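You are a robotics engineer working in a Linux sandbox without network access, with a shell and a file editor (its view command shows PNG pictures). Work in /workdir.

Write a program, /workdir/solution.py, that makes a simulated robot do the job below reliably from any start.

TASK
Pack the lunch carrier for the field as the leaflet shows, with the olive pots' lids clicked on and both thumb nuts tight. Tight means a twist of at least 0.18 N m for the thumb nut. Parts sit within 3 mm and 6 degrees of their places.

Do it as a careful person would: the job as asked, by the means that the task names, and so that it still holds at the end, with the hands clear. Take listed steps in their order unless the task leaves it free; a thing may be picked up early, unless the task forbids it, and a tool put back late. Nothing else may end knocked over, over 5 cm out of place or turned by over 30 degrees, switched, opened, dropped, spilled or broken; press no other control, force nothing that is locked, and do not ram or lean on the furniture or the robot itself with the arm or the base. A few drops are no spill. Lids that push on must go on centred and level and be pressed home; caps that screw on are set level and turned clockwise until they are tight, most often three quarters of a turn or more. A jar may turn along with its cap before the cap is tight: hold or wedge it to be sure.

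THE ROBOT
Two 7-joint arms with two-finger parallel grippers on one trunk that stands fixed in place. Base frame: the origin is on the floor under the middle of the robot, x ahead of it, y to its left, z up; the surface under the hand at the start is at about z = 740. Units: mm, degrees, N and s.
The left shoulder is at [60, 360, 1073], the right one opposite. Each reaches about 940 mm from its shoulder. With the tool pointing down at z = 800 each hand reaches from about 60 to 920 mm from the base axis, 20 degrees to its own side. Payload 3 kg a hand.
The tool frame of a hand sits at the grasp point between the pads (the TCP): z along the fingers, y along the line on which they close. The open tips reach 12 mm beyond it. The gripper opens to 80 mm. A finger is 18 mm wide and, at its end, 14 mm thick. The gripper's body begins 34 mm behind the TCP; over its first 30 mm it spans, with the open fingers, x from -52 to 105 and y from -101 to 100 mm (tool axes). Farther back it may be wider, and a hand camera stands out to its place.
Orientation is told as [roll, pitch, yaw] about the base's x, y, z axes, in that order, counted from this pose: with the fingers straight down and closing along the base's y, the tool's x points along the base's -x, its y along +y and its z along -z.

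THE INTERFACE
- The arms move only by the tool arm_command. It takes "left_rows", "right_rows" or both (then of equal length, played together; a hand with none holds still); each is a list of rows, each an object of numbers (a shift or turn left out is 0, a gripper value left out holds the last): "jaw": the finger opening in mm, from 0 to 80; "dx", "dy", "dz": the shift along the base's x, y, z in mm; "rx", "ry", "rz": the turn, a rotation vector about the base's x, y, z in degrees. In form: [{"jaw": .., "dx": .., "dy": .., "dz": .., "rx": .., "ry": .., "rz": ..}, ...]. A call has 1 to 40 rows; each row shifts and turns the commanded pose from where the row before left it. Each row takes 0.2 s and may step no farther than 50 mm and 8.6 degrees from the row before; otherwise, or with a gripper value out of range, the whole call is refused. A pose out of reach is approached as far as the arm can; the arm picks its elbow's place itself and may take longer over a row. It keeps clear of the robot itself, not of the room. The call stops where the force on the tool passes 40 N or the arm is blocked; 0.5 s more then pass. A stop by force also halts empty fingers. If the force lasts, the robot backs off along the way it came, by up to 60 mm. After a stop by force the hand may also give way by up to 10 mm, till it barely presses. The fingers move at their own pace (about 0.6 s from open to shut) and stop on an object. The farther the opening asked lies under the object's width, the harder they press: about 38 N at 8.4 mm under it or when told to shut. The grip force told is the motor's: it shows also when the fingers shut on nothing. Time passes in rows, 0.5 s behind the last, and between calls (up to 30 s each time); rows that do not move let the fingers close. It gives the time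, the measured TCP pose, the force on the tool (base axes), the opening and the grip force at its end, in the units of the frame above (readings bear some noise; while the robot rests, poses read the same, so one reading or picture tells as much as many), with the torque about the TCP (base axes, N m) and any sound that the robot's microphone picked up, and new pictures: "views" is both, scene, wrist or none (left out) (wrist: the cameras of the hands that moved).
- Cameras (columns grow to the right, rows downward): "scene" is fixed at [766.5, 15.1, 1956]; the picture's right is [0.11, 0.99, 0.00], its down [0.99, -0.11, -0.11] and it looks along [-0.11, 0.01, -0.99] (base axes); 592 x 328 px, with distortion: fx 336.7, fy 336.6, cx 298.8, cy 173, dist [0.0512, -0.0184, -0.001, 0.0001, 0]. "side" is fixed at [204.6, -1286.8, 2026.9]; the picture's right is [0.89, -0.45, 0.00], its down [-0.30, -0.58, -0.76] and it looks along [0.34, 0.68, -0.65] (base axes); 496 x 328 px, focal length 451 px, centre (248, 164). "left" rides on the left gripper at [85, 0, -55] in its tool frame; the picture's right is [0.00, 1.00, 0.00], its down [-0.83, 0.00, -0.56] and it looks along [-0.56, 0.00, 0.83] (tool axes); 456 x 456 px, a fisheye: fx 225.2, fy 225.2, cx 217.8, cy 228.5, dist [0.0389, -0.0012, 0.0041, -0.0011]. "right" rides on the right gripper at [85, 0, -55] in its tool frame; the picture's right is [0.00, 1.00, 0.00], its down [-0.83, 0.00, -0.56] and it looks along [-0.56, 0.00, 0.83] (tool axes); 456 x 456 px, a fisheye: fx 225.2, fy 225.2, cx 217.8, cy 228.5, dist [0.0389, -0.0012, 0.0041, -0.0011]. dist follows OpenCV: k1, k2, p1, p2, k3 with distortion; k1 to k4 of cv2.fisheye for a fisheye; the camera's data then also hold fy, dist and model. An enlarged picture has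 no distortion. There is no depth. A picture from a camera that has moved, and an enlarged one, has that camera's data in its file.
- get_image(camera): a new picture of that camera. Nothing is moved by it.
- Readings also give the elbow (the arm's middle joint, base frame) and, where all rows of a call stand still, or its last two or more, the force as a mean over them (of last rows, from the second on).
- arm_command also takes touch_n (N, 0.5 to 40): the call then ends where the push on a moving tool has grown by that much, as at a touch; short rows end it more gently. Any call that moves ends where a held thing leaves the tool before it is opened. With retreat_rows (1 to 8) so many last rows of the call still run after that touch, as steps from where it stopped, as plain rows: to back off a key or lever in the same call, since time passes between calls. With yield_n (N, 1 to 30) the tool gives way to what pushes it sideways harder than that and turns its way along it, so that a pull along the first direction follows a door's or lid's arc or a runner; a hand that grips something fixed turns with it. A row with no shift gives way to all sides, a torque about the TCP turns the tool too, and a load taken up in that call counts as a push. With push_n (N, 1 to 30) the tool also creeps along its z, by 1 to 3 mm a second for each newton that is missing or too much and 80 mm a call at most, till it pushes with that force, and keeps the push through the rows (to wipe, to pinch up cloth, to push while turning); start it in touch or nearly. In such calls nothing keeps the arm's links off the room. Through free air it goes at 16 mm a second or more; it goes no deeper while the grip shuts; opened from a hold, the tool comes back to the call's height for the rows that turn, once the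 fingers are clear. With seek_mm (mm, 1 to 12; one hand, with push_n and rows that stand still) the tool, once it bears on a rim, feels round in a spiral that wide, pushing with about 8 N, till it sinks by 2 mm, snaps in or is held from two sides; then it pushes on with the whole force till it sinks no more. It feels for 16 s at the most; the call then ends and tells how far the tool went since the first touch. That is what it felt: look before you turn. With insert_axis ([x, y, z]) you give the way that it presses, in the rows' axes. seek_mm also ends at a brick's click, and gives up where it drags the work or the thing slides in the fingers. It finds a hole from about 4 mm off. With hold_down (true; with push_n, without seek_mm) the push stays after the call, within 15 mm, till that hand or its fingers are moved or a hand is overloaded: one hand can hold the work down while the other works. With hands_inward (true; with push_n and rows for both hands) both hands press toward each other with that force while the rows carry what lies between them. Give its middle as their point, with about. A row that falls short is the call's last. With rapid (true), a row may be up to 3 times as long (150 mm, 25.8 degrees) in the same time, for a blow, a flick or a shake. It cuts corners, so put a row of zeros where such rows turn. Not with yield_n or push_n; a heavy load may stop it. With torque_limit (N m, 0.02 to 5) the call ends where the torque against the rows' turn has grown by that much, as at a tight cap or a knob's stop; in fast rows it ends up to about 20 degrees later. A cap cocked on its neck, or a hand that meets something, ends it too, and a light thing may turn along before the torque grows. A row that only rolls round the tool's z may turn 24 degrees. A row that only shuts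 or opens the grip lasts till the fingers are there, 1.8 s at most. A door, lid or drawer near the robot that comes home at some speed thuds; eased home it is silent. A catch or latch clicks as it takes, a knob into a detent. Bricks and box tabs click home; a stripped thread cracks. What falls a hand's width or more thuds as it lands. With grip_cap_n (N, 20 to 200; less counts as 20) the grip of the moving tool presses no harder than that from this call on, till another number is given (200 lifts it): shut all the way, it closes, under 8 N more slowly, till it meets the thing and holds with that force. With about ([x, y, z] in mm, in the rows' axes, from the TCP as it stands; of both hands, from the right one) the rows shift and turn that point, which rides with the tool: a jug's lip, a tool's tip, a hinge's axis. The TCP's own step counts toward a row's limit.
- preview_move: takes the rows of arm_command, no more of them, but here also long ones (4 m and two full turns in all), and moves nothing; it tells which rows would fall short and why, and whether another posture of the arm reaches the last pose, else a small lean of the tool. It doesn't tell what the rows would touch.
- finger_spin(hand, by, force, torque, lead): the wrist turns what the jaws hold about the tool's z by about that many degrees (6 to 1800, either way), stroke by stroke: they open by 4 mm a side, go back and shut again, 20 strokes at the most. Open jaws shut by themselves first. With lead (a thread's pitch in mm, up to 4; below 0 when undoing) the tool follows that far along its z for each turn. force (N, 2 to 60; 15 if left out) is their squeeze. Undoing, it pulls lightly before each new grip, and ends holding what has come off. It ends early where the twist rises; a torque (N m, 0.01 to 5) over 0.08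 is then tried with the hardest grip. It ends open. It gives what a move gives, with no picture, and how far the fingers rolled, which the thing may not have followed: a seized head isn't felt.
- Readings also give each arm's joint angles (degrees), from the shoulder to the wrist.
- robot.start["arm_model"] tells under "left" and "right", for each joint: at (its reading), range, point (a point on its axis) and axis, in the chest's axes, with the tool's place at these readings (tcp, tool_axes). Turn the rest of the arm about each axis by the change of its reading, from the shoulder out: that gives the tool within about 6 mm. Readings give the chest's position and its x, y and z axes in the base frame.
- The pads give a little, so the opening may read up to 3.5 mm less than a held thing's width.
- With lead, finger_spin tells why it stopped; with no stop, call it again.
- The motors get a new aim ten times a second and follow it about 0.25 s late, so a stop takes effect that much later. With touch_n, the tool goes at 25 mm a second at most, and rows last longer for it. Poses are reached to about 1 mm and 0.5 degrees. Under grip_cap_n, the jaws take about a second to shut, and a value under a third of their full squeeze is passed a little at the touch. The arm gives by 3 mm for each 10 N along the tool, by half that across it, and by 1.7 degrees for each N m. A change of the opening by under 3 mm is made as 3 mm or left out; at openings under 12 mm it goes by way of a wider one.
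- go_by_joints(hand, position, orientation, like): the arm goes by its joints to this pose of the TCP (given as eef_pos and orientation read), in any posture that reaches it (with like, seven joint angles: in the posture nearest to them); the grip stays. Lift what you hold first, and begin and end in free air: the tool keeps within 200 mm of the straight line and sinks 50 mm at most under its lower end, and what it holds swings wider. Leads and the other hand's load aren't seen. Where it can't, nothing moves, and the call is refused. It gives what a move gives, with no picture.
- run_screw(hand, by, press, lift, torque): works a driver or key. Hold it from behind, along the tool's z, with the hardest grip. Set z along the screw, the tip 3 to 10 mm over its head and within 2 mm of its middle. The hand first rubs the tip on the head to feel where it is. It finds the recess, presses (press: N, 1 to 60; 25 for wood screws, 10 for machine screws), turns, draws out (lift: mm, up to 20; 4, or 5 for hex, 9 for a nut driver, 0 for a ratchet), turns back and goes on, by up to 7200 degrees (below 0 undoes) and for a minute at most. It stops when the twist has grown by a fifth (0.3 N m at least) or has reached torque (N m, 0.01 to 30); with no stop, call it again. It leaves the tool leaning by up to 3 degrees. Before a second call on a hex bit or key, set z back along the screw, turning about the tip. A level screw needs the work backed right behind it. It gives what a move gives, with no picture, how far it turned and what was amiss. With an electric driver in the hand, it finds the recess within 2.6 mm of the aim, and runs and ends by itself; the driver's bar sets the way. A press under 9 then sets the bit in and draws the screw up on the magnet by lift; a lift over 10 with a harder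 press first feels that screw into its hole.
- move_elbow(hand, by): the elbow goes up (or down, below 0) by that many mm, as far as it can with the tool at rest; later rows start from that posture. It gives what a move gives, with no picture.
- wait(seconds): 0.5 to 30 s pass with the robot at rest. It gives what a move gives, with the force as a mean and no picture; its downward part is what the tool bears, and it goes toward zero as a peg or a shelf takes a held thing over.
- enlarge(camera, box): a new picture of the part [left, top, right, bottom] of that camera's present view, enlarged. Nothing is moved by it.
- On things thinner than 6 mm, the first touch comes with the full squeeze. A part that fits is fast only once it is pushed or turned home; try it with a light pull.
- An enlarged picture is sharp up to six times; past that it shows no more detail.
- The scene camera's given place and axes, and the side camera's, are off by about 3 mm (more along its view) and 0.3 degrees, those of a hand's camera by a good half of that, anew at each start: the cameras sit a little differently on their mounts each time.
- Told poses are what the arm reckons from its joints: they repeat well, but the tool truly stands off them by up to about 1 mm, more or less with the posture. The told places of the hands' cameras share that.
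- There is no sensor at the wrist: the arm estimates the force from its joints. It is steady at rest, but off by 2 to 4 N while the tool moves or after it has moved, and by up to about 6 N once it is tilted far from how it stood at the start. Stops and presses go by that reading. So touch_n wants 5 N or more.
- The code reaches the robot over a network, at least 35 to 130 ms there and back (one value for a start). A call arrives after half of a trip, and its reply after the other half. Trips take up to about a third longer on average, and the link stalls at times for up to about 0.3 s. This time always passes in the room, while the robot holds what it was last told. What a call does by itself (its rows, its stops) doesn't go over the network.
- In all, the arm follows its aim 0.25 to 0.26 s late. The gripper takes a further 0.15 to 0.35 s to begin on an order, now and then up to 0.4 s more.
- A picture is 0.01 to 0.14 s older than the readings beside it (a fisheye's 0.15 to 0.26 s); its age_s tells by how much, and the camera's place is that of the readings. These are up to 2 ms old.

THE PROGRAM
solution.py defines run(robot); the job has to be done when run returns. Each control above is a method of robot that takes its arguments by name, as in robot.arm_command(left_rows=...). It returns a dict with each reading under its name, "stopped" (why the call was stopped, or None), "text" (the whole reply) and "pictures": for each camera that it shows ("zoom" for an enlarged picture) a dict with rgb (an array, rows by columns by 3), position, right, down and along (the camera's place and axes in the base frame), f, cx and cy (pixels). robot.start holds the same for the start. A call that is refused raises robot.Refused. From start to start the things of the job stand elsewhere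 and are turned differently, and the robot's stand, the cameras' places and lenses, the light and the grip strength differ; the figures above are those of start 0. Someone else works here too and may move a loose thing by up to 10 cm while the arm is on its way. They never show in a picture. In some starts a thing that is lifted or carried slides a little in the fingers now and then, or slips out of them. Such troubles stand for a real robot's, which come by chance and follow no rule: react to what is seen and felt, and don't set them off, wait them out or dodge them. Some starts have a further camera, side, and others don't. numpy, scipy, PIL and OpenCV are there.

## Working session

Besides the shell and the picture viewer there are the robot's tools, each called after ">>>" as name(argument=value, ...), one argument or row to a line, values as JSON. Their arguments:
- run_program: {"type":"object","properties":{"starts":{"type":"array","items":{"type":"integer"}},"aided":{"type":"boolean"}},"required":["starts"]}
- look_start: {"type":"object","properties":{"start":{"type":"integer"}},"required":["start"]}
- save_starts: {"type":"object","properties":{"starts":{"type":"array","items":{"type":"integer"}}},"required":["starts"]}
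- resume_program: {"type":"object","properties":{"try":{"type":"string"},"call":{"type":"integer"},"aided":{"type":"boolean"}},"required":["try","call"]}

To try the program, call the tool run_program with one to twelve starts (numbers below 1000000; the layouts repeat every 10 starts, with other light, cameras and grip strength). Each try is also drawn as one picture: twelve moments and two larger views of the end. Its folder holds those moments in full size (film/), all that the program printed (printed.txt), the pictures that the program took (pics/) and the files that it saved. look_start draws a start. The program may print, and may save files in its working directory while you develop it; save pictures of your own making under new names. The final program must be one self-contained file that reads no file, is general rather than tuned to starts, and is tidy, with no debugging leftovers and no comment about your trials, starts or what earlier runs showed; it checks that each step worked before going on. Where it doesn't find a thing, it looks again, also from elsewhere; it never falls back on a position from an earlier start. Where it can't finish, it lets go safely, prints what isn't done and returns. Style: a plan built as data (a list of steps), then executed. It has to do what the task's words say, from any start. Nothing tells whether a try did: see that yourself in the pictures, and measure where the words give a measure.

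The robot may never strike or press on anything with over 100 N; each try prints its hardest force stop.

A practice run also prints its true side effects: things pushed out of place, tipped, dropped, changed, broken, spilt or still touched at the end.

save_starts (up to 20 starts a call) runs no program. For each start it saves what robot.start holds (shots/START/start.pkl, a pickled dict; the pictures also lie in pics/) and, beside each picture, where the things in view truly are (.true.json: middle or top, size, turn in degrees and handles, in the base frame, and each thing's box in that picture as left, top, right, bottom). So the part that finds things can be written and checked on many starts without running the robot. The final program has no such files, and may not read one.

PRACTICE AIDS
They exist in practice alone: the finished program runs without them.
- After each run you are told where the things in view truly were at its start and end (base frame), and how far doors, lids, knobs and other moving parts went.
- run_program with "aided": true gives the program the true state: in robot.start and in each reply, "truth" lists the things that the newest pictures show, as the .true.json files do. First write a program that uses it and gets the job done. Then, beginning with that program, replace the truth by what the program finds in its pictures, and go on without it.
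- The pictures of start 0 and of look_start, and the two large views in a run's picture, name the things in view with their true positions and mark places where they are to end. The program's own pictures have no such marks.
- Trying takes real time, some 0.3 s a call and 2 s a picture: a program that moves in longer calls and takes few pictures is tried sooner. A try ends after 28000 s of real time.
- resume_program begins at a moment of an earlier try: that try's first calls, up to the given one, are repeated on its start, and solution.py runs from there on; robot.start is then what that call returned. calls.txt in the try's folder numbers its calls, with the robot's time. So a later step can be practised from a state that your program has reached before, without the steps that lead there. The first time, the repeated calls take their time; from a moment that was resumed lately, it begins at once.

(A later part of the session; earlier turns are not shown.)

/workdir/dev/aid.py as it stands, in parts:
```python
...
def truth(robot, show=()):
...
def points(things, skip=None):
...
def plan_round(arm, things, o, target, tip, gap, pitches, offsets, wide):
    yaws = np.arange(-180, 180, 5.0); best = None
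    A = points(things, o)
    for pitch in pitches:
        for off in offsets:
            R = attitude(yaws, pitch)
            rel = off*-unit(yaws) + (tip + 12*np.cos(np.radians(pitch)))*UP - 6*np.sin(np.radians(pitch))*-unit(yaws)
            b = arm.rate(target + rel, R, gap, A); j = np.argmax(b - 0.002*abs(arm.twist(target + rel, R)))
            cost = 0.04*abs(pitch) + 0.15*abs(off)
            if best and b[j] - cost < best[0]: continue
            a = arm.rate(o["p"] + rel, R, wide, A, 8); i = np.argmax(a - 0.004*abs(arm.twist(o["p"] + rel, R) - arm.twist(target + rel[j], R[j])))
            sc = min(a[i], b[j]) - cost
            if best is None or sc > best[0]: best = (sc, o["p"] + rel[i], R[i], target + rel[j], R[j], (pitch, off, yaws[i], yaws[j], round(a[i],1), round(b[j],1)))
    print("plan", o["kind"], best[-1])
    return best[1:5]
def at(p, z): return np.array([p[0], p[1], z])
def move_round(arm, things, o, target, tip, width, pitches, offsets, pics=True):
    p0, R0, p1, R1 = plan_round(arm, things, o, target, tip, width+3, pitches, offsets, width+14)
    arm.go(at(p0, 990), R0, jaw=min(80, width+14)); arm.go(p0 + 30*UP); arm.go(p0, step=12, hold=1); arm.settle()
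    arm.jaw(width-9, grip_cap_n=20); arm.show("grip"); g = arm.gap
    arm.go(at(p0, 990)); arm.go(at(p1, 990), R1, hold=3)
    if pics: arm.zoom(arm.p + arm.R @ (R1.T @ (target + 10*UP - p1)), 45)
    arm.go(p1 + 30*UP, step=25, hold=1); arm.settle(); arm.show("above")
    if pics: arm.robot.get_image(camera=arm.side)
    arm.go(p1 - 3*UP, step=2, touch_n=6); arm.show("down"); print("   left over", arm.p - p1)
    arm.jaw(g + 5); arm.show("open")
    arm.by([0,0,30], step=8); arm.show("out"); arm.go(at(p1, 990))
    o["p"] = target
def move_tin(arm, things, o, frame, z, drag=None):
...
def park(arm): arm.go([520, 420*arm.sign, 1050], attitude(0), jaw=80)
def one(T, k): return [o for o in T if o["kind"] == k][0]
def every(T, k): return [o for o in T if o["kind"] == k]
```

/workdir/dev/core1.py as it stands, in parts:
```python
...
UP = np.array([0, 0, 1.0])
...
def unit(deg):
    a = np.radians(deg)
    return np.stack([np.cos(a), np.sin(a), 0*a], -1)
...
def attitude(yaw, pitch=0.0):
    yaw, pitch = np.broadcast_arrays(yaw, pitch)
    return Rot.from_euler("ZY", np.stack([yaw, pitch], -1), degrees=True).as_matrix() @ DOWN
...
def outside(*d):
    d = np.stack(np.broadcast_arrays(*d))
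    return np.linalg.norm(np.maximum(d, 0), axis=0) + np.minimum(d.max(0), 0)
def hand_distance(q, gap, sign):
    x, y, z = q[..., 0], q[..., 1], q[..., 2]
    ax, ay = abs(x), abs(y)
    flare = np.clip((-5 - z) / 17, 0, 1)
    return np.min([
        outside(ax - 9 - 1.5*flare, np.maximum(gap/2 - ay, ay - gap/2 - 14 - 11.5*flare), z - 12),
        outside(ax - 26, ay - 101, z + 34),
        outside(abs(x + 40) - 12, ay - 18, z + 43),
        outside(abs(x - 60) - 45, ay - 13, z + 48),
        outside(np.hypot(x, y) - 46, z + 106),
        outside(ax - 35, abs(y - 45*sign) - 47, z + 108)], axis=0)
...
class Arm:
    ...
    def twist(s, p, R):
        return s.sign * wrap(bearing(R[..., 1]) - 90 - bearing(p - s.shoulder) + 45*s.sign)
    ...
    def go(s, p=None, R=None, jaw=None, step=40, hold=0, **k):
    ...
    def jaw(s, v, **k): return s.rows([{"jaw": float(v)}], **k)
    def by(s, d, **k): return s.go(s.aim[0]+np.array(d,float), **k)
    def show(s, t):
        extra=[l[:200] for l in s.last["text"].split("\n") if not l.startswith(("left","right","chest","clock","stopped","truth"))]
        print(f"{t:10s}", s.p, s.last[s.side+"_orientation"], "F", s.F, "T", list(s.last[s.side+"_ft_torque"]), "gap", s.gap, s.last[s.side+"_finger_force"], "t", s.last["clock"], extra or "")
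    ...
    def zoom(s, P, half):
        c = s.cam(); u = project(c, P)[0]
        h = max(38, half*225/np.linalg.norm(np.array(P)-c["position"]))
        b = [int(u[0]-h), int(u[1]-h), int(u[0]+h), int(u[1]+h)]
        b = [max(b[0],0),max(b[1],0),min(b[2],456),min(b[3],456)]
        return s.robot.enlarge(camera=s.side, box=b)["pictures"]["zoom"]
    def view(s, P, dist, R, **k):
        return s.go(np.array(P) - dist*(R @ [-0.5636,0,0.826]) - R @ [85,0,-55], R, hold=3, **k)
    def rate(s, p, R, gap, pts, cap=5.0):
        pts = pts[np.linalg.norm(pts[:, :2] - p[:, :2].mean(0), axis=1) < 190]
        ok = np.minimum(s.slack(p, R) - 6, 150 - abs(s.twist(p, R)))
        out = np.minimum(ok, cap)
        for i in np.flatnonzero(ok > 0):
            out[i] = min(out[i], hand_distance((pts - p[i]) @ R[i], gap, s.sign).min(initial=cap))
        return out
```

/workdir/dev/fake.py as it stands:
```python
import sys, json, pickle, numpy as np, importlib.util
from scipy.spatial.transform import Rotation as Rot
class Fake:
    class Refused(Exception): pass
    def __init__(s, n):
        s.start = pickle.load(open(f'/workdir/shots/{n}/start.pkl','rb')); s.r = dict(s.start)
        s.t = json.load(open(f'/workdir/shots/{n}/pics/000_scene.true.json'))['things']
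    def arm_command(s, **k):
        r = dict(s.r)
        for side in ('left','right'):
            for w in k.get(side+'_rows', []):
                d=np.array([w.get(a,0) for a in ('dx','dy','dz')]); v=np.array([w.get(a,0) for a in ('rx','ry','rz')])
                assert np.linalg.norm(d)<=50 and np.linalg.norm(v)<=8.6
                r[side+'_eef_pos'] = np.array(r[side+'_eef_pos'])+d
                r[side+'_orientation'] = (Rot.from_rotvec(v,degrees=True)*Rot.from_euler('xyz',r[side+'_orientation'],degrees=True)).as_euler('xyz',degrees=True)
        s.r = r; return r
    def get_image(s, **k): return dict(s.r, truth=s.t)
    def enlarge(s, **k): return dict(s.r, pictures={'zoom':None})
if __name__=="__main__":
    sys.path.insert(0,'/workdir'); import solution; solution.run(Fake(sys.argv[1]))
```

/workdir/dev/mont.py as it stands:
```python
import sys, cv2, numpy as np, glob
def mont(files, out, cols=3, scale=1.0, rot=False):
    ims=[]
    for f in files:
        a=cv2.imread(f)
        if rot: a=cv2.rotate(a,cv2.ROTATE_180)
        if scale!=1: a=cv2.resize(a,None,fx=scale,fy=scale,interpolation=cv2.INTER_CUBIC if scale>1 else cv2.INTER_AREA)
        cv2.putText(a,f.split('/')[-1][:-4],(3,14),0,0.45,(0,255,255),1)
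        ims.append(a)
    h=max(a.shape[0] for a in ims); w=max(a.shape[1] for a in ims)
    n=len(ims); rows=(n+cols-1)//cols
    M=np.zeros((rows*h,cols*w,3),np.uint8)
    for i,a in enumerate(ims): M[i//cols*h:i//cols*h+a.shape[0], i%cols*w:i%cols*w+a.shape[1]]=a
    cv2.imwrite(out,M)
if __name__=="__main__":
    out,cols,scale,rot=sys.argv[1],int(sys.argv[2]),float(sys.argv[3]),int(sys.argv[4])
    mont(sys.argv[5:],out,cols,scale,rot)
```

```bash
cd /workdir; cut -c1-190 runs/011_start10/printed.txt | sed 's/np.float64//g' | head -52; ls runs/011_start10/pics/*.png | grep -v scene | xargs -n1 basename | tr '\n' ' '; python3 dev/mont.py tmp/a.png 4 0.9 0 $(ls runs/011_start10/pics/*.png | grep -v -E "scene|000_")
```

```text
plan red (67, 172.0, 157.0)
!! slack 1.37571454085014
grip       [848.5 253.4 788.5] [-0.1, -0.2, -98.0] F [ 0.8 -0.4  0.4] T [0.0, 0.01, -0.02] gap 4.5 35.8 t 16.5 
!! slack 0.4953648020324408
in         [750.9  43.7 904.3] [0.1, -0.1, -113.1] F [1.  2.2 0.1] T [-0.2, 0.14, 0.1] gap 4.5 36.5 t 31.7 
STOP stopped in row 12 (left hand): the force on the tool changed by as much as was asked; the commanded pose now l
seated     [751.4  43.3 793.4] [0.2, -0.1, -113.1] F [1.4 1.1 0.5] T [-0.11, 0.03, -0.11] gap 4.5 35.9 t 39.6 
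   left over [-0.1 -1.5  0.4]
   true frame [777.0, 19.0, 835.0] -89.0 0 [740.0, 930.0]
   true red [776.0, 19.0, 772.0] -89.0 0 [745.0, 799.0]
plan pepper (-10, 4, (-25.0), (-50.0), (8.0), (2.2))
grip       [591.7 342.4 772.9] [0.0, -10.2, -25.1] F [1.5 1.8 1.7] T [-0.15, 0.12, -0.07] gap 37.8 20.2 t 59.1 
above      [799.2  -2.3 813.8] [0.1, -10.2, -49.8] F [-1.2  2.1  0.2] T [-0.17, -0.03, 0.04] gap 37.8 19.4 t 70.2 
off aim [ 0.4 -0.1  3.8]
down       [799.6  -2.8 784.6] [0.0, -10.3, -49.8] F [-1.8  3.   4. ] T [-0.39, 0.05, -0.03] gap 37.8 19.9 t 74.3 
   left over [ 0.4 -0.1  0.8]
open       [799.6  -2.8 784.6] [0.1, -10.2, -49.8] F [-0.4  2.2 -0.2] T [-0.36, -0.02, -0.01] gap 42.6 0.0 t 76.0 
out        [798.8  -2.5 811.5] [0.1, -10.1, -49.7] F [0.1 1.6 1.6] T [-0.28, -0.06, 0.04] gap 42.6 0.2 t 77.5 
plan pepper (15, 0, (-115.0), (-130.0), (8.0), (1.8))
grip       [593.3 271.8 773.5] [0.2, 14.9, -114.9] F [ 0.1 -0.1  1.3] T [-0.02, -0.04, -0.04] gap 37.8 19.5 t 87.8 
above      [800.3  44.2 813.4] [0.0, 14.9, -130.2] F [-0.2  1.8  0.4] T [-0.06, -0.23, -0.08] gap 37.5 19.5 t 95.2 
STOP stopped in row 17 (left hand): the force on the tool changed by as much as was asked; the commanded pose now l
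down       [800.8  44.1 785.2] [0.0, 14.9, -130.2] F [-2.   0.5  2.3] T [-0.11, -0.25, -0.01] gap 37.8 20.6 t 99.5 
   left over [ 0.2 -0.2  1.6]
open       [800.8  44.1 785.2] [0.0, 14.9, -130.2] F [-1.9  0.4  2.1] T [-0.11, -0.26, -0.02] gap 42.6 0.1 t 100.7 
out        [800.6  44.8 815.5] [0.0, 14.9, -130.2] F [-0.7  1.   1.4] T [-0.14, -0.17, -0.04] gap 42.6 0.1 t 102.3 
plan pepper (15, 0, (60.0), (50.0), (8.0), (0.9))
grip       [615.8 201.5 772.6] [-0.2, 15.1, 59.9] F [-0.2  0.3  0.3] T [-0.11, -0.07, -0.06] gap 38.1 17.9 t 114.6 
!! slack 1.2308984097826396
above      [751.   -6.4 812.8] [-0.2, 14.8, 49.9] F [0.7 1.7 0.6] T [-0.24, -0.01, -0.06] gap 38.1 18.3 t 125.0 
STOP stopped in row 17 (left hand): the force on the tool changed by as much as was asked; the commanded pose now l
down       [751.6  -7.1 784.7] [-0.2, 14.8, 49.9] F [1.  2.1 1.4] T [-0.29, 0.07, -0.09] gap 38.1 17.8 t 129.5 
   left over [ 0.2 -0.8  1.1]
open       [751.6  -7.2 784.7] [-0.2, 14.8, 49.9] F [0.9 2.  1.5] T [-0.29, 0.07, -0.08] gap 42.9 0.0 t 131.0 
out        [751.4  -7.1 814.1] [-0.2, 14.7, 49.9] F [0.3 0.9 2.1] T [-0.08, 0.04, 0.02] gap 42.9 0.0 t 132.5 
!! slack 1.2308984097826396
plan pepper (0, 0, (150.0), (140.0), (8.0), (-0.4))
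grip       [697.5  72.2 772.5] [-0.2, -0.1, 150.2] F [-0.3  0.9  1.2] T [-0.12, 0.0, 0.02] gap 38.1 20.2 t 149.7 
STOP stopped in row 6 (left hand): the force on the tool passed its limit at 45 N (the readings are from after the 
above      [750.1  44.7 895. ] [-0.4, 0.1, 140.2] F [0.7 1.2 0. ] T [-0.02, -0.04, 0.05] gap 37.8 19.3 t 155.1 ['stops so far: 1, the hardest at 45 N']
STOP stopped in row 3 (left hand): the force on the tool changed by as much as was asked; the commanded pose now li
down       [750.1  44.3 894.9] [-0.2, 0.4, 140.2] F [-0.6  0.1  2.2] T [-0.03, -0.1, 0.02] gap 37.8 19.3 t 156.5 ['stops so far: 1, the hardest at 45 N']
   left over [  0.6  -0.3 110.9]
open       [750.2  44.5 895.3] [0.1, 0.4, 140.2] F [0.3 1.5 2.9] T [-0.16, -0.05, -0.02] gap 42.9 0.0 t 157.7 ['heard: thud', 'stops so far: 1, the hardest at 45 N']
out        [749.7  44.6 924.5] [0.2, 0.5, 140.2] F [-1.4  0.7  0.2] T [-0.1, -0.25, 0.08] gap 42.9 0.1 t 159.2 ['stops so far: 1, the hardest at 45 N']
off aim [-1.2 -2.   1. ]
   true frame [777.0, 19.0, 835.0] -89.0 0 [740.0, 930.0]
   true red [776.0, 19.0, 772.0] -89.0 0 [745.0, 799.0]
   true pepper [803.0, -6.0, 771.0] -105.0 0 [752.0, 790.0]
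   true pepper [803.0, 45.0, 771.0] -81.0 0 [752.0, 790.0]
   true pepper [751.0, -8.0, 771.0] -60.0 0 [752.0, 790.0]
   true pepper [749.0, 45.0, 771.0] -21.0 0 [752.0, 790.0]
000_left.png 000_right.png 000_side.png 016_left.png 042_zoom.png 048_left.png 063_zoom.png 066_left.png 080_zoom.png 086_left.png 103_zoom.png 105_left.png 112_zoom.png 126_right.png 
```

View /workdir/tmp/a.png

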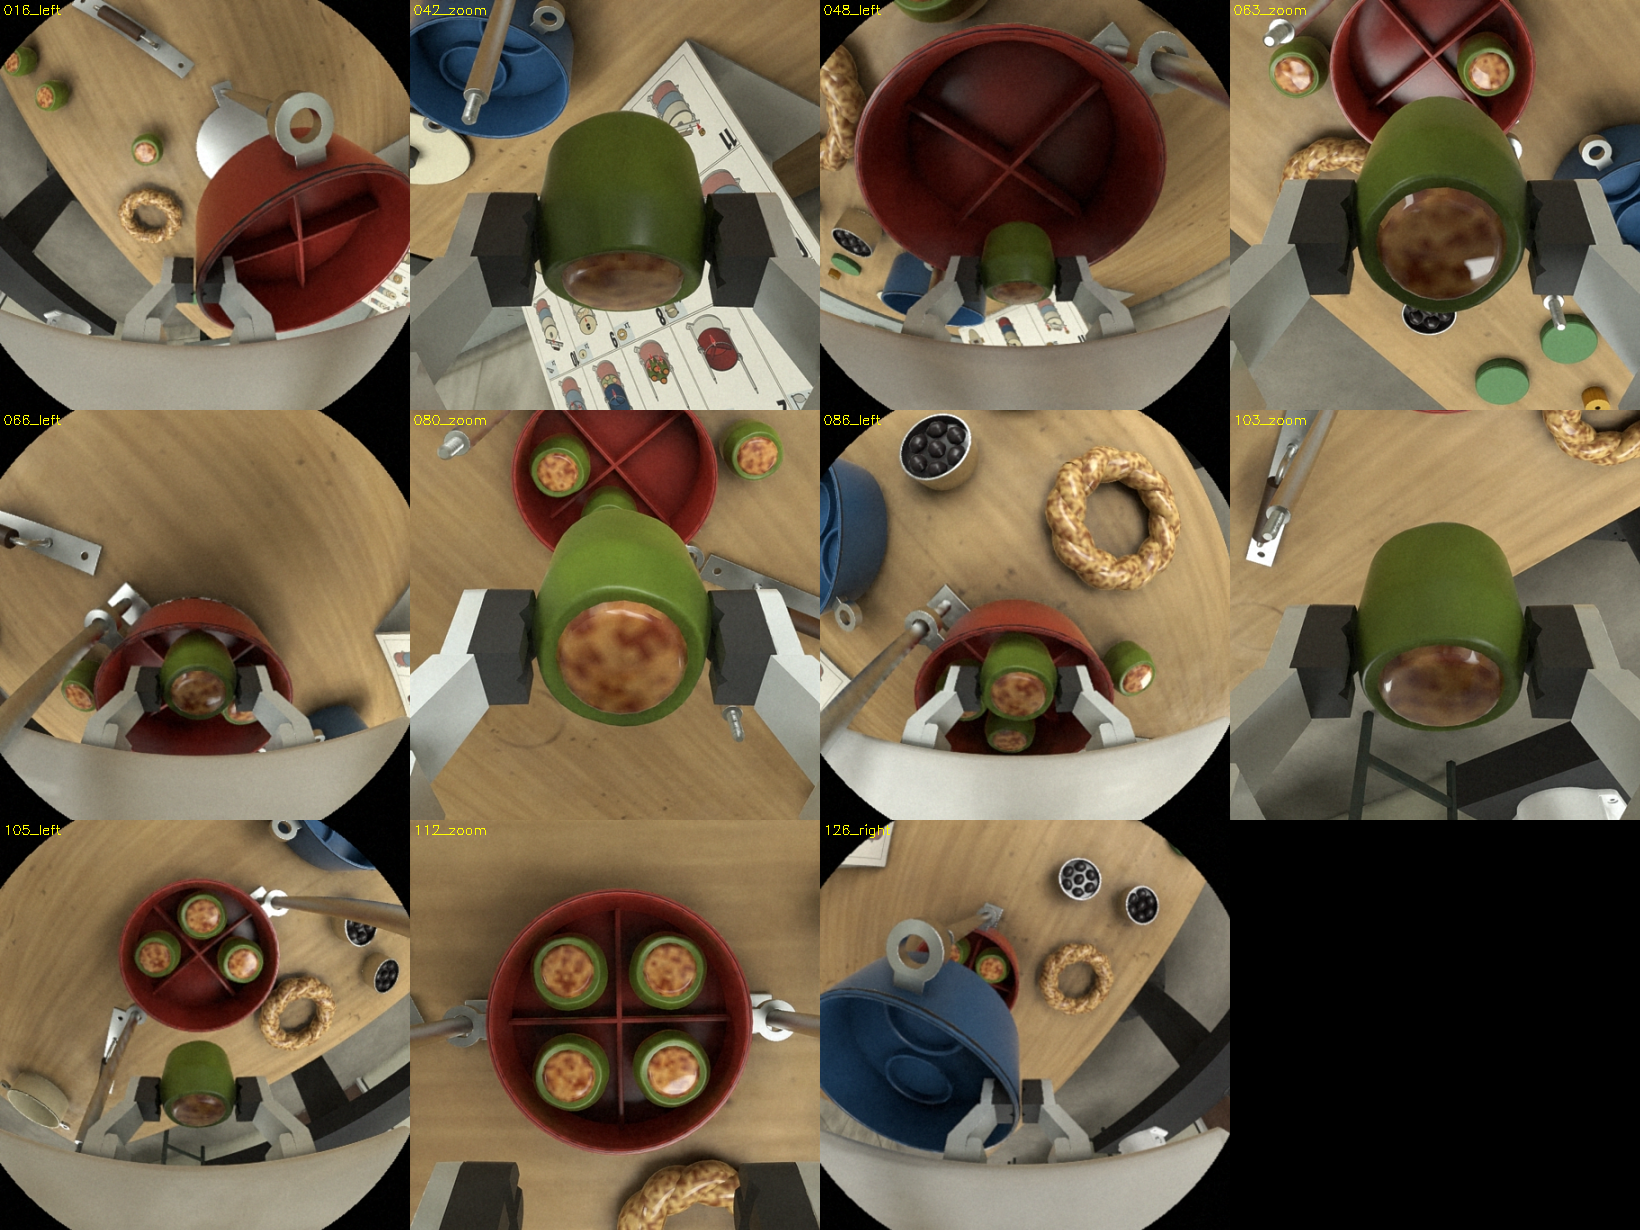

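```bash
cd /workdir; python3 - <<'E'
s=open('dev/core1.py').read()
s=s.replace("out = np.minimum(ok, cap)\n","out = np.where(ok > 0, cap, -99.0)\n")
s=s.replace("outside(ax - 26, ay - 101, z + 34)","outside(ax - 20 - 12*np.clip((-34 - z)/40, 0, 1), ay - 101, z + 34)")
open('dev/core1.py','w').write(s)
s=open('dev/aid.py').read()
s=s.replace("(pitch, off, yaws[i], yaws[j], round(a[i],1), round(b[j],1))","np.array([pitch, off, yaws[i], yaws[j], a[i], b[j]])")
s=s.replace("""arm.go(p1 - 3*UP, step=2, touch_n=6); arm.show("down"); print("   left over", arm.p - p1)""","""arm.go(p1 - 3*UP, step=2, touch_n=6); arm.show("down"); print("   left over", arm.p - p1)
    if press: arm.go(arm.p - 4*UP, step=1); arm.show("pressed"); arm.by([0,0,3]); arm.show("eased")""").replace("pics=True)","pics=True, press=False)")
open('dev/aid.py','w').write(s)
E
cat > dev/t.py <<'E'
import sys; sys.path.insert(0,'/workdir/dev')
exec(open('dev/core1.py').read()+open('dev/aid.py').read())
from fake import Fake
rb=Fake(0); L,R=Arm(rb,'left'),Arm(rb,'right'); T=truth(rb); F=one(T,'frame'); F['p'][:2]=[777,19]; one(T,'red')['p']=at(F['p'],745)
for o,a in zip(every(T,'pepper'),(45,135,-45,-135)):
    t=at(F['p'],752)+36.8*unit(F['yaw']+a)
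    plan_round(L,T,o,t,21,44,(-15,-10,-5,0,5,10,15,20),(-4,0,4),55); o['p']=t
one(T,'blue')['p']=at(F['p'],795)
for o,a in zip(every(T,'pot'),(0,180)):
    t=at(F['p'],802)+31.5*unit(F['yaw']+a)
    plan_round(R,T,o,t,18,51,(-15,-10,-5,0,5,10,15,20),(-4,0,4),62); o['p']=t
for o,a in zip(every(T,'pot lid'),(0,180)):
    t=at(F['p'],824)+31.5*unit(F['yaw']+a)
    plan_round(R,T,o,t,3,58,(-15,-10,-5,0,5,10,15,20),(-4,0,4),68); o['p']=t
E
time python3 dev/t.py
```

```text
plan pepper [-15.   4. -25. -45.   8.   5.]
plan pepper [  15.     0.  -120.  -135.     8.     2.9]
plan pepper [ -10.     0.  -120.  -130.     8.     0.5]
plan pepper [ 10.    0.  175.  -50.    8.    0.5]
plan pot [ -5.    4.  -75.  -70.    8.   -3.2]
plan pot [-15.    4.   70.   80.    8.    1.5]
plan pot lid [  5.   -4.  110.  110.    8.   -2.7]
plan pot lid [-15.    4.   55.   80.    8.    1.8]
real	0m2.293s
user	0m2.192s
sys	0m0.102s
```

```bash
cd /workdir; tail -8 runs/011_start10/calls.txt; cat dev/core1.py dev/aid.py > solution.py; cat >> solution.py <<'E'
def run(robot):
    L, R = Arm(robot,"left"), Arm(robot,"right")
    R.by([0,0,0.5]); R.by([-5,-22,0], step=4, hold=2); R.show("drag"); R.jaw(14); R.go(at(R.aim[0], 990), step=30); park(R)
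    T = truth(robot, ("frame","red","blue")); F = one(T,"frame"); C = one(T,"blue")["p"]
    for o, a in zip(every(T,"pot"), (0, 180)):
        move_round(R, T, o, at(C, 802) + 31.5*unit(F["yaw"]+a), 20, 48, (-15,-12,-8,0,8,12,15), (-4,0,4))
    R.view(at(C,830), 240, attitude(200,30), jaw=80); R.zoom(at(C,830), 80)
    park(R); T = truth(robot, ("frame","blue","pot"))
    for o, q in zip(every(T,"pot lid"), every(T,"pot")):
        move_round(R, T, o, q["p"] + 25*UP, 3.5, 55, (-15,-12,-8,0,8,12,15), (-4,0,4), press=True)
    R.view(at(C,830), 240, attitude(200,30), jaw=80); R.zoom(at(C,830), 80)
    park(R); T = truth(robot, ("frame","blue","pot","pot lid"))
E
```

```text
108 192.1 s arm_command
109 194.3 s arm_command
110 197.2 s arm_command
111 200.5 s arm_command
112 201.6 s arm_command
113 203.2 s arm_command
114 207.1 s arm_command
115 207.2 s get_image
```

>>> resume_program(
  try="runs/011_start10",
  call=111,
  aided=true,
)

```text
start 10: the program ran to its end; ended at 349 s after 86 calls; force stops 1, the hardest at 45 N; side effects: none; picture: runs/012_start10/film.png
truly, at the start (base frame, mm): carrier frame middle [810.0, 20.0, 835.0], turned -90.0 degrees; red lunch tin middle [911.0, 245.0, 767.0], turned -75.0 degrees; stuffed pepper middle [596.0, 341.0, 759.0], turned -81.0 degrees; stuffed pepper middle [594.0, 273.0, 759.0], turned -66.0 degrees; stuffed pepper middle [615.0, 200.0, 759.0], turned -50.0 degrees; stuffed pepper middle [697.0, 73.0, 759.0], turned -11.0 degrees; blue lunch tin middle [819.0, -183.0, 767.0], turned -94.0 degrees; olive pot middle [623.0, -159.0, 754.0], turned -91.0 degrees; olive pot middle [705.0, -142.0, 754.0], turned -98.0 degrees; cream lunch tin middle [784.0, 453.0, 767.0], turned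 1.0 degrees; sesame bread ring middle [639.0, -29.0, 752.0], turned -78.0 degrees; carrier lid middle [821.0, -373.0, 751.0], turned -99.0 degrees; carrier handle middle [741.0, 219.0, 761.0], turned -64.0 degrees; olive pot lid middle [605.0, -294.0, 745.0], turned -93.0 degrees; olive pot lid middle [688.0, -289.0, 745.0], turned -112.0 degrees; thumb nut middle [607.0, -391.0, 746.0], turned -78.0 degrees
truly, at the end (base frame, mm): carrier frame middle [772.0, -1.0, 835.0], turned -88.0 degrees; red lunch tin middle [772.0, -1.0, 772.0], turned -88.0 degrees; stuffed pepper middle [799.0, -26.0, 771.0], turned -104.0 degrees; stuffed pepper middle [798.0, 25.0, 771.0], turned -80.0 degrees; stuffed pepper middle [747.0, -29.0, 771.0], turned -59.0 degrees; stuffed pepper middle [744.0, 24.0, 771.0], turned -20.0 degrees; blue lunch tin middle [772.0, -2.0, 822.0], turned -88.0 degrees; olive pot middle [774.0, -33.0, 816.0], turned -86.0 degrees; olive pot middle [772.0, 28.0, 816.0], turned -87.0 degrees; cream lunch tin middle [784.0, 453.0, 767.0], turned 1.0 degrees; sesame bread ring middle [639.0, -29.0, 752.0], turned -78.0 degrees; carrier lid middle [821.0, -373.0, 751.0], turned -99.0 degrees; carrier handle middle [741.0, 219.0, 761.0], turned -64.0 degrees; olive pot lid middle [775.0, -33.0, 829.0], turned -98.0 degrees; olive pot lid middle [771.0, 28.0, 829.0], turned -88.0 degrees; thumb nut middle [607.0, -391.0, 746.0], turned -78.0 degrees
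dest at 45 N']
down       [772.7 -28.8 839.2] [0.5, -12.0, -75.3] F [-1.   0.3  0.8] T [-0.09, 0.19, 0.14] gap 54.0 17.7 t 298.0 ['stops so far: 1, the hardest at 45 N']
   left over [ 0.1  0.1 -3. ]
off aim [ 0.3 -0.1  3.3]
pressed    [773.  -28.9 838.5] [0.4, -12.1, -75.3] F [-2.2 -0.2  5.7] T [-0.11, 0.22, 0.16] gap 54.0 17.3 t 299.7 ['stops so far: 1, the hardest at 45 N']
eased      [773.  -28.8 838.6] [0.4, -12.1, -75.3] F [-1.2  0.3  3. ] T [-0.09, 0.2, 0.15] gap 54.0 17.3 t 300.6 ['stops so far: 1, the hardest at 45 N']
open       [772.6 -28.9 838.2] [0.4, -12.1, -75.3] F [-0.5  0.4 -1.2] T [0.01, 0.13, 0.13] gap 59.1 0.0 t 301.9 ['stops so far: 1, the hardest at 45 N']
out        [772.8 -28.9 868.7] [0.5, -12.1, -75.3] F [-0.8 -0.2 -2.5] T [-0.12, -0.08, 0.04] gap 59.1 0.1 t 303.4 ['stops so far: 1, the hardest at 45 N']
!! slack 2.301051898642072
plan pot lid [-8.   4.  60.  80.   8.   2.8]
grip       [ 685.3 -293.2  755. ] [0.3, -7.9, 59.9] F [ 0.   0.1 -0.7] T [-0.05, -0.09, 0.14] gap 54.0 17.1 t 317.4 ['stops so far: 1, the hardest at 45 N']
above      [771.7  23.  871.7] [0.4, -8.0, 80.0] F [-1.8  0.7  0. ] T [0.06, -0.23, 0.01] gap 53.7 17.5 t 327.4 ['stops so far: 1, the hardest at 45 N']
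STOP stopped in row 17 (right hand): the force on the tool changed by as much as was asked; the commanded pose now 
down       [771.2  22.7 842. ] [0.5, -8.0, 80.0] F [-2.1 -1.5 -0.1] T [0.12, -0.09, 0.26] gap 53.7 17.0 t 332.0 ['stops so far: 1, the hardest at 45 N']
   left over [ 0.  -0.5 -0.4]
off aim [0.3 0.1 3.9]
pressed    [771.5  22.8 841.9] [0.6, -8.1, 80.0] F [-3.5 -2.1  5.8] T [0.14, 0.02, 0.29] gap 53.7 21.3 t 333.6 ['stops so far: 1, the hardest at 45 N']
eased      [771.   22.1 841.2] [0.5, -8.1, 80.0] F [-1.4  0.   0.9] T [0.2, 0.03, 0.3] gap 53.7 21.0 t 334.5 ['stops so far: 1, the hardest at 45 N']
open       [771.   22.1 841.2] [0.5, -8.1, 80.0] F [-1.1 -0.9 -0.5] T [0.19, 0.04, 0.29] gap 58.8 0.1 t 336.0 ['stops so far: 1, the hardest at 45 N']
out        [771.3  22.7 871.3] [0.5, -8.1, 80.0] F [-2.  -1.6 -1.1] T [0.06, -0.06, -0.03] gap 58.8 0.1 t 337.5 ['stops so far: 1, the hardest at 45 N']
   true frame [772.0, -1.0, 835.0] -88.0 0 [740.0, 930.0]
   true blue [772.0, -2.0, 822.0] -88.0 0 [795.0, 849.0]
   true pot [774.0, -33.0, 816.0] -86.0 0 [802.0, 830.0]
   true pot [772.0, 28.0, 816.0] -87.0 0 [802.0, 830.0]
   true pot lid [775.0, -33.0, 829.0] -98.0 0 [824.0, 834.0]
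   true pot lid [771.0, 28.0, 829.0] -88.0 0 [824.0, 834.0]
```

```bash
cd /workdir; cut -c1-150 runs/012_start10/printed.txt | sed "s/\['stops so.*//" | head -34; python3 dev/mont.py tmp/a.png 4 0.9 0 $(ls runs/012_start10/pics/*.png | grep -v -E "scene|000_")
```

```text
drag       [713.4 -28.3 843.2] [0.0, 0.0, 114.2] F [ 1.   2.7 -2.5] T [0.15, -0.01, 0.34] gap 4.5 35.5 t 203.6 
   true frame [772.0, -1.0, 835.0] -88.0 0 [740.0, 930.0]
   true red [772.0, -1.0, 772.0] -88.0 0 [745.0, 799.0]
   true blue [772.0, -2.0, 822.0] -88.0 0 [795.0, 849.0]
plan pot [-15.    4.  -80.  -75.    8.    1.3]
grip       [ 622.  -153.5  771.2] [0.5, -15.1, -80.1] F [-1.7 -1.2 -0.2] T [0.01, -0.11, -0.07] gap 47.1 16.8 t 219.9 
!! slack 0.5361180826813552
above      [771.4 -28.2 862.3] [0.4, -14.7, -75.3] F [-0.6  0.6 -1.1] T [-0.09, -0.07, 0.14] gap 47.1 17.4 t 226.4 
down       [772.  -28.2 832.8] [0.5, -14.8, -75.3] F [-0.5  0.1  3.5] T [-0.11, 0.18, 0.15] gap 47.1 17.4 t 230.8 
   left over [ 0.3 -0.1 -0.8]
open       [771.7 -28.  830.3] [0.5, -14.8, -75.3] F [-0.8  1.2  0.3] T [-0.19, 0.19, 0.12] gap 51.9 0.1 t 232.0 
out        [771.4 -28.2 860.6] [0.5, -14.8, -75.3] F [-0.6 -0.6 -0.7] T [-0.12, -0.1, -0.07] gap 51.9 0.2 t 233.5 
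!! slack 0.5361180826813552
plan pot [-15.    4.   70.   80.    8.    1.8]
grip       [ 703.3 -147.2  771.9] [0.6, -14.9, 70.0] F [-1.5 -0.1 -0.2] T [-0.07, -0.3, 0.2] gap 47.1 17.4 t 245.6 
above      [770.1  23.7 863.3] [0.6, -15.0, 80.0] F [-2.  -1.4 -1.5] T [0.27, -0.16, 0.06] gap 47.1 17.5 t 255.1 
off aim [ 0.4 -0.6  3.1]
down       [770.3  23.4 833.7] [0.6, -15.1, 80.0] F [-2.3  0.2  3.5] T [0.03, -0.05, 0.0] gap 47.1 17.3 t 259.3 
   left over [ 0.4 -0.6  0.1]
open       [770.3  23.4 833.7] [0.6, -15.1, 80.0] F [-1.1  0.7  0.5] T [0.03, -0.13, -0.01] gap 51.9 0.2 t 261.2 
out        [770.3  23.5 861.1] [0.6, -15.1, 80.0] F [-2.2  0.6 -0.2] T [-0.09, -0.13, 0.07] gap 51.9 0.0 t 262.7 
   true frame [772.0, -1.0, 835.0] -88.0 0 [740.0, 930.0]
   true blue [772.0, -2.0, 822.0] -88.0 0 [795.0, 849.0]
   true pot [774.0, -34.0, 816.0] -86.0 0 [802.0, 830.0]
   true pot [772.0, 28.0, 816.0] -88.0 0 [802.0, 830.0]
plan pot lid [-12.    4.  -70.  -75.    8.    1.4]
grip       [ 603.3 -289.6  754.5] [0.2, -11.9, -69.9] F [-1.5 -0.3 -0.9] T [-0.01, -0.22, -0.05] gap 54.0 16.6 t 283.9 
!! slack 2.301051898642072
above      [773.  -28.8 871.1] [0.4, -12.1, -75.3] F [ 0.3 -0.1  0.1] T [0.03, 0.15, 0.13] gap 54.0 17.4 t 293.8 
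down       [772.7 -28.8 839.2] [0.5, -12.0, -75.3] F [-1.   0.3  0.8] T [-0.09, 0.19, 0.14] gap 54.0 17.7 t 298.0 
   left over [ 0.1  0.1 -3. ]
off aim [ 0.3 -0.1  3.3]
pressed    [773.  -28.9 838.5] [0.4, -12.1, -75.3] F [-2.2 -0.2  5.7] T [-0.11, 0.22, 0.16] gap 54.0 17.3 t 299.7 
eased      [773.  -28.8 838.6] [0.4, -12.1, -75.3] F [-1.2  0.3  3. ] T [-0.09, 0.2, 0.15] gap 54.0 17.3 t 300.6 
```

View /workdir/tmp/a.png

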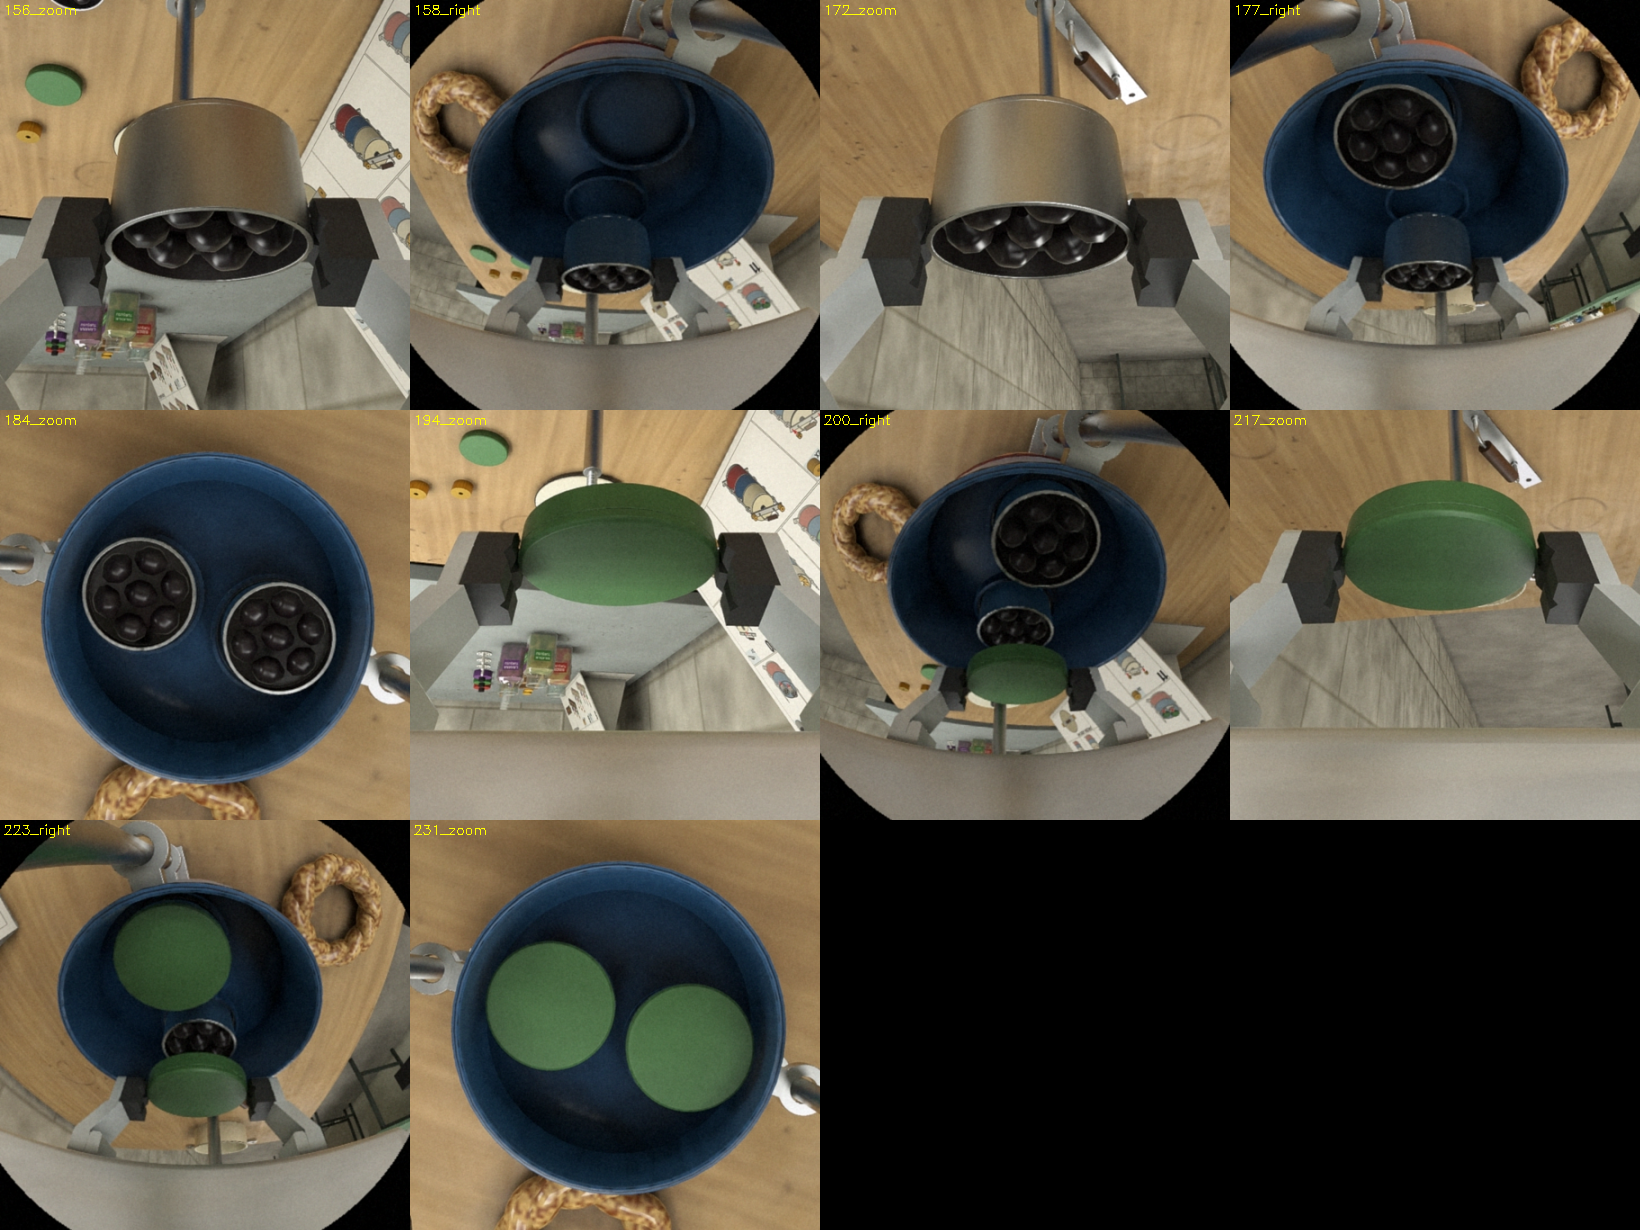

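```bash
cd /workdir; tail -2 runs/012_start10/calls.txt; sed -i 's/("left","right","chest","clock","stopped","truth")/("left","right","chest","clock","stopped","truth","stops")/' dev/core1.py; cat >> dev/aid.py <<'E'
def plan_at(arm, things, P, gap, pitches=(0,), offsets=(0,), skip=None):
    yaws = np.arange(-180, 180, 5.0); best = None; A = points(things, skip)
    for pitch in pitches:
        for off in offsets:
            R = attitude(yaws, pitch); p = P + off*-unit(yaws) - 12*R[..., 2]
            b = arm.rate(p, R, gap, A) - 0.002*abs(arm.twist(p, R)) - 0.04*abs(pitch) - 0.15*abs(off); j = b.argmax()
            if best is None or b[j] > best[0]: best = (b[j], p[j], R[j], np.array([pitch, off, yaws[j], b[j]]))
    print("plan at", best[-1]); return best[1:3]
E
cat dev/core1.py dev/aid.py > solution.py; cat >> solution.py <<'E'
def run(robot):
    L, R = Arm(robot,"left"), Arm(robot,"right")
    T = truth(robot); F = one(T,"frame")
    for o in every(T,"pot lid"):
        p, M = plan_at(R, [t for t in T if t["kind"] not in ("pot","pot lid")], o["p"] + 10*UP, 0, (-10,-5,0,5,10), (-4,0,4))
        R.go(at(p, 970), M, jaw=0); R.go(p + 8*UP, step=25); R.go(p - 2*UP, step=2, touch_n=6); R.show("touch")
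        for i in range(6):
            R.by([0,0,-1.5], hold=1); R.show("press")
        R.go(at(p, 970))
    park(R); T = truth(robot, ("frame","blue","pot","pot lid")); F = one(T,"frame")
    move_tin(L, T, one(T,"cream"), F, 845, np.array([16.,11,0])); park(L)
    T = truth(robot, ("frame","blue","cream")); B = one(T,"bread")
    R.view(B["p"] + 24*UP, 170, attitude(0,30)); R.zoom(B["p"] + 20*UP, 65)
    p = B["p"] + (6+12)*UP
    R.go(at(p, 900), attitude(0), jaw=10); R.go(p, step=20, hold=1); R.show("in")
    for j in (20, 23, 26, 29, 32):
        R.jaw(j, grip_cap_n=20); R.show("open %d" % j)
    R.by([0,0,30], step=10, hold=2); R.show("lift"); R.zoom(R.p, 70)
    truth(robot, ("bread",))
E
```

```text
196 349.2 s arm_command
197 349.3 s get_image
```

>>> resume_program(
  try="runs/012_start10",
  call=197,
  aided=true,
)

```text
start 10: the program ran to its end; ended at 442 s after 56 calls; force stops 0; side effects: lc simit is still touched; picture: runs/013_start10/film.png
truly, at the start (base frame, mm): carrier frame middle [810.0, 20.0, 835.0], turned -90.0 degrees; red lunch tin middle [911.0, 245.0, 767.0], turned -75.0 degrees; stuffed pepper middle [596.0, 341.0, 759.0], turned -81.0 degrees; stuffed pepper middle [594.0, 273.0, 759.0], turned -66.0 degrees; stuffed pepper middle [615.0, 200.0, 759.0], turned -50.0 degrees; stuffed pepper middle [697.0, 73.0, 759.0], turned -11.0 degrees; blue lunch tin middle [819.0, -183.0, 767.0], turned -94.0 degrees; olive pot middle [623.0, -159.0, 754.0], turned -91.0 degrees; olive pot middle [705.0, -142.0, 754.0], turned -98.0 degrees; cream lunch tin middle [784.0, 453.0, 767.0], turned 1.0 degrees; sesame bread ring middle [639.0, -29.0, 752.0], turned -78.0 degrees; carrier lid middle [821.0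, -373.0, 751.0], turned -99.0 degrees; carrier handle middle [741.0, 219.0, 761.0], turned -64.0 degrees; olive pot lid middle [605.0, -294.0, 745.0], turned -93.0 degrees; olive pot lid middle [688.0, -289.0, 745.0], turned -112.0 degrees; thumb nut middle [607.0, -391.0, 746.0], turned -78.0 degrees
truly, at the end (base frame, mm): carrier frame middle [803.0, 34.0, 835.0], turned -91.0 degrees; red lunch tin middle [803.0, 34.0, 772.0], turned -91.0 degrees; blue lunch tin middle [803.0, 33.0, 822.0], turned -91.0 degrees; olive pot middle [803.0, 2.0, 816.0], turned -87.0 degrees; olive pot middle [804.0, 63.0, 816.0], turned -90.0 degrees; cream lunch tin middle [804.0, 34.0, 872.0], turned -91.0 degrees; sesame bread ring middle [639.0, -29.0, 781.0], turned -79.0 degrees; carrier lid middle [821.0, -373.0, 751.0], turned -99.0 degrees; carrier handle middle [741.0, 219.0, 761.0], turned -64.0 degrees; olive pot lid middle [803.0, 2.0, 829.0], turned -98.0 degrees; olive pot lid middle [804.0, 63.0, 828.0], turned -91.0 degrees; thumb nut middle [607.0, -391.0, 746.0], turned -78.0 degrees; thumb nut middle [662.0, -375.0, 746.0], turned -95.0 degrees
4  9.5] T [-0.07, -0.03, 0.03] gap 0.0 20.2 t 374.3 
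off aim [-0.3  0.7  5.6]
press      [770.1  27.8 845.1] [-0.1, -5.2, 55.1] F [-2.5 -0.6 10.7] T [-0.09, -0.07, 0.02] gap 0.0 19.6 t 375.3 
off aim [-0.5  0.6  6.7]
press      [769.9  27.7 844.7] [-0.1, -5.3, 55.1] F [-1.   0.5 11.9] T [0.0, 0.03, 0.0] gap 0.0 20.4 t 376.4 ['heard: snap']
off aim [-0.2  0.8  8.2]
press      [770.2  27.9 844.7] [-0.1, -5.3, 55.1] F [-2.7 -1.  14. ] T [-0.04, 0.06, -0.01] gap 0.0 20.1 t 377.4 
off aim [-0.1  0.8  9.6]
press      [770.3  27.9 844.6] [-0.2, -5.3, 55.1] F [-1.6  0.3 15.4] T [-0.02, 0.06, 0.0] gap 0.0 19.9 t 378.5 
   true frame [772.0, -1.0, 835.0] -88.0 0 [740.0, 930.0]
   true blue [773.0, -2.0, 822.0] -88.0 0 [795.0, 849.0]
   true pot [774.0, -33.0, 816.0] -86.0 0 [802.0, 830.0]
   true pot [772.0, 28.0, 816.0] -87.0 0 [802.0, 830.0]
   true pot lid [774.0, -33.0, 829.0] -98.0 0 [824.0, 834.0]
   true pot lid [772.0, 28.0, 828.0] -88.0 0 [823.0, 833.0]
plan cream (67, 248.0, 159.0)
grip       [760.5 393.7 787.9] [0.2, 0.0, -21.9] F [-0.8  0.4 -0.2] T [-0.02, -0.14, 0.02] gap 4.5 36.2 t 393.8 
in         [711.6  21.7 903.7] [0.1, 0.1, -110.8] F [ 0.3  2.5 -1.8] T [-0.18, 0.15, -0.04] gap 4.5 35.9 t 407.8 
STOP stopped in row 12 (left hand): the force on the tool changed by as much as was asked; the commanded pose now l
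seated     [712.2  21.3 892.9] [0.4, -0.1, -110.9] F [1.6 2.5 1.8] T [-0.27, 0.2, 0.06] gap 4.5 35.7 t 411.7 
   left over [-0.5 -0.5 -0.1]
off aim [-1.9 -1.9  0. ]
   true frame [785.0, 7.0, 835.0] -89.0 0 [740.0, 930.0]
   true blue [786.0, 6.0, 822.0] -89.0 0 [795.0, 849.0]
   true cream [786.0, 8.0, 872.0] -89.0 0 [845.0, 899.0]
in         [637.5 -28.2 758.2] [0.0, 0.1, 0.1] F [-1.2  0.3 -0.6] T [-0.1, 0.01, 0.2] gap 9.3 0.0 t 428.8 
open 20    [637.6 -28.3 758.2] [0.0, 0.1, 0.1] F [-1.2  0.3 -0.6] T [-0.1, 0.01, 0.2] gap 20.1 0.1 t 430.1 
open 23    [637.6 -28.3 758.2] [0.0, 0.1, 0.1] F [-1.2  0.2 -0.8] T [-0.13, -0.02, 0.21] gap 23.1 0.0 t 431.4 
open 26    [637.6 -28.3 758.2] [0.0, 0.1, 0.1] F [-1.3  0.3 -0.7] T [-0.1, -0.04, 0.22] gap 24.3 0.2 t 432.8 
open 29    [637.6 -28.3 758.2] [0.0, 0.1, 0.1] F [-1.   0.3 -0.9] T [-0.11, 0.0, 0.22] gap 25.2 0.1 t 434.2 
open 32    [637.6 -28.3 758.2] [0.0, 0.1, 0.1] F [-1.3  0.5 -1. ] T [-0.09, -0.03, 0.23] gap 25.8 0.1 t 439.8 
lift       [637.2 -29.  787.8] [0.0, 0.1, 0.1] F [-1.4 -0.6 -0.7] T [0.15, -0.05, 0.18] gap 25.8 0.1 t 441.5 
   true bread [639.0, -29.0, 781.0] -79.0 0 [769.0, 793.0]
```

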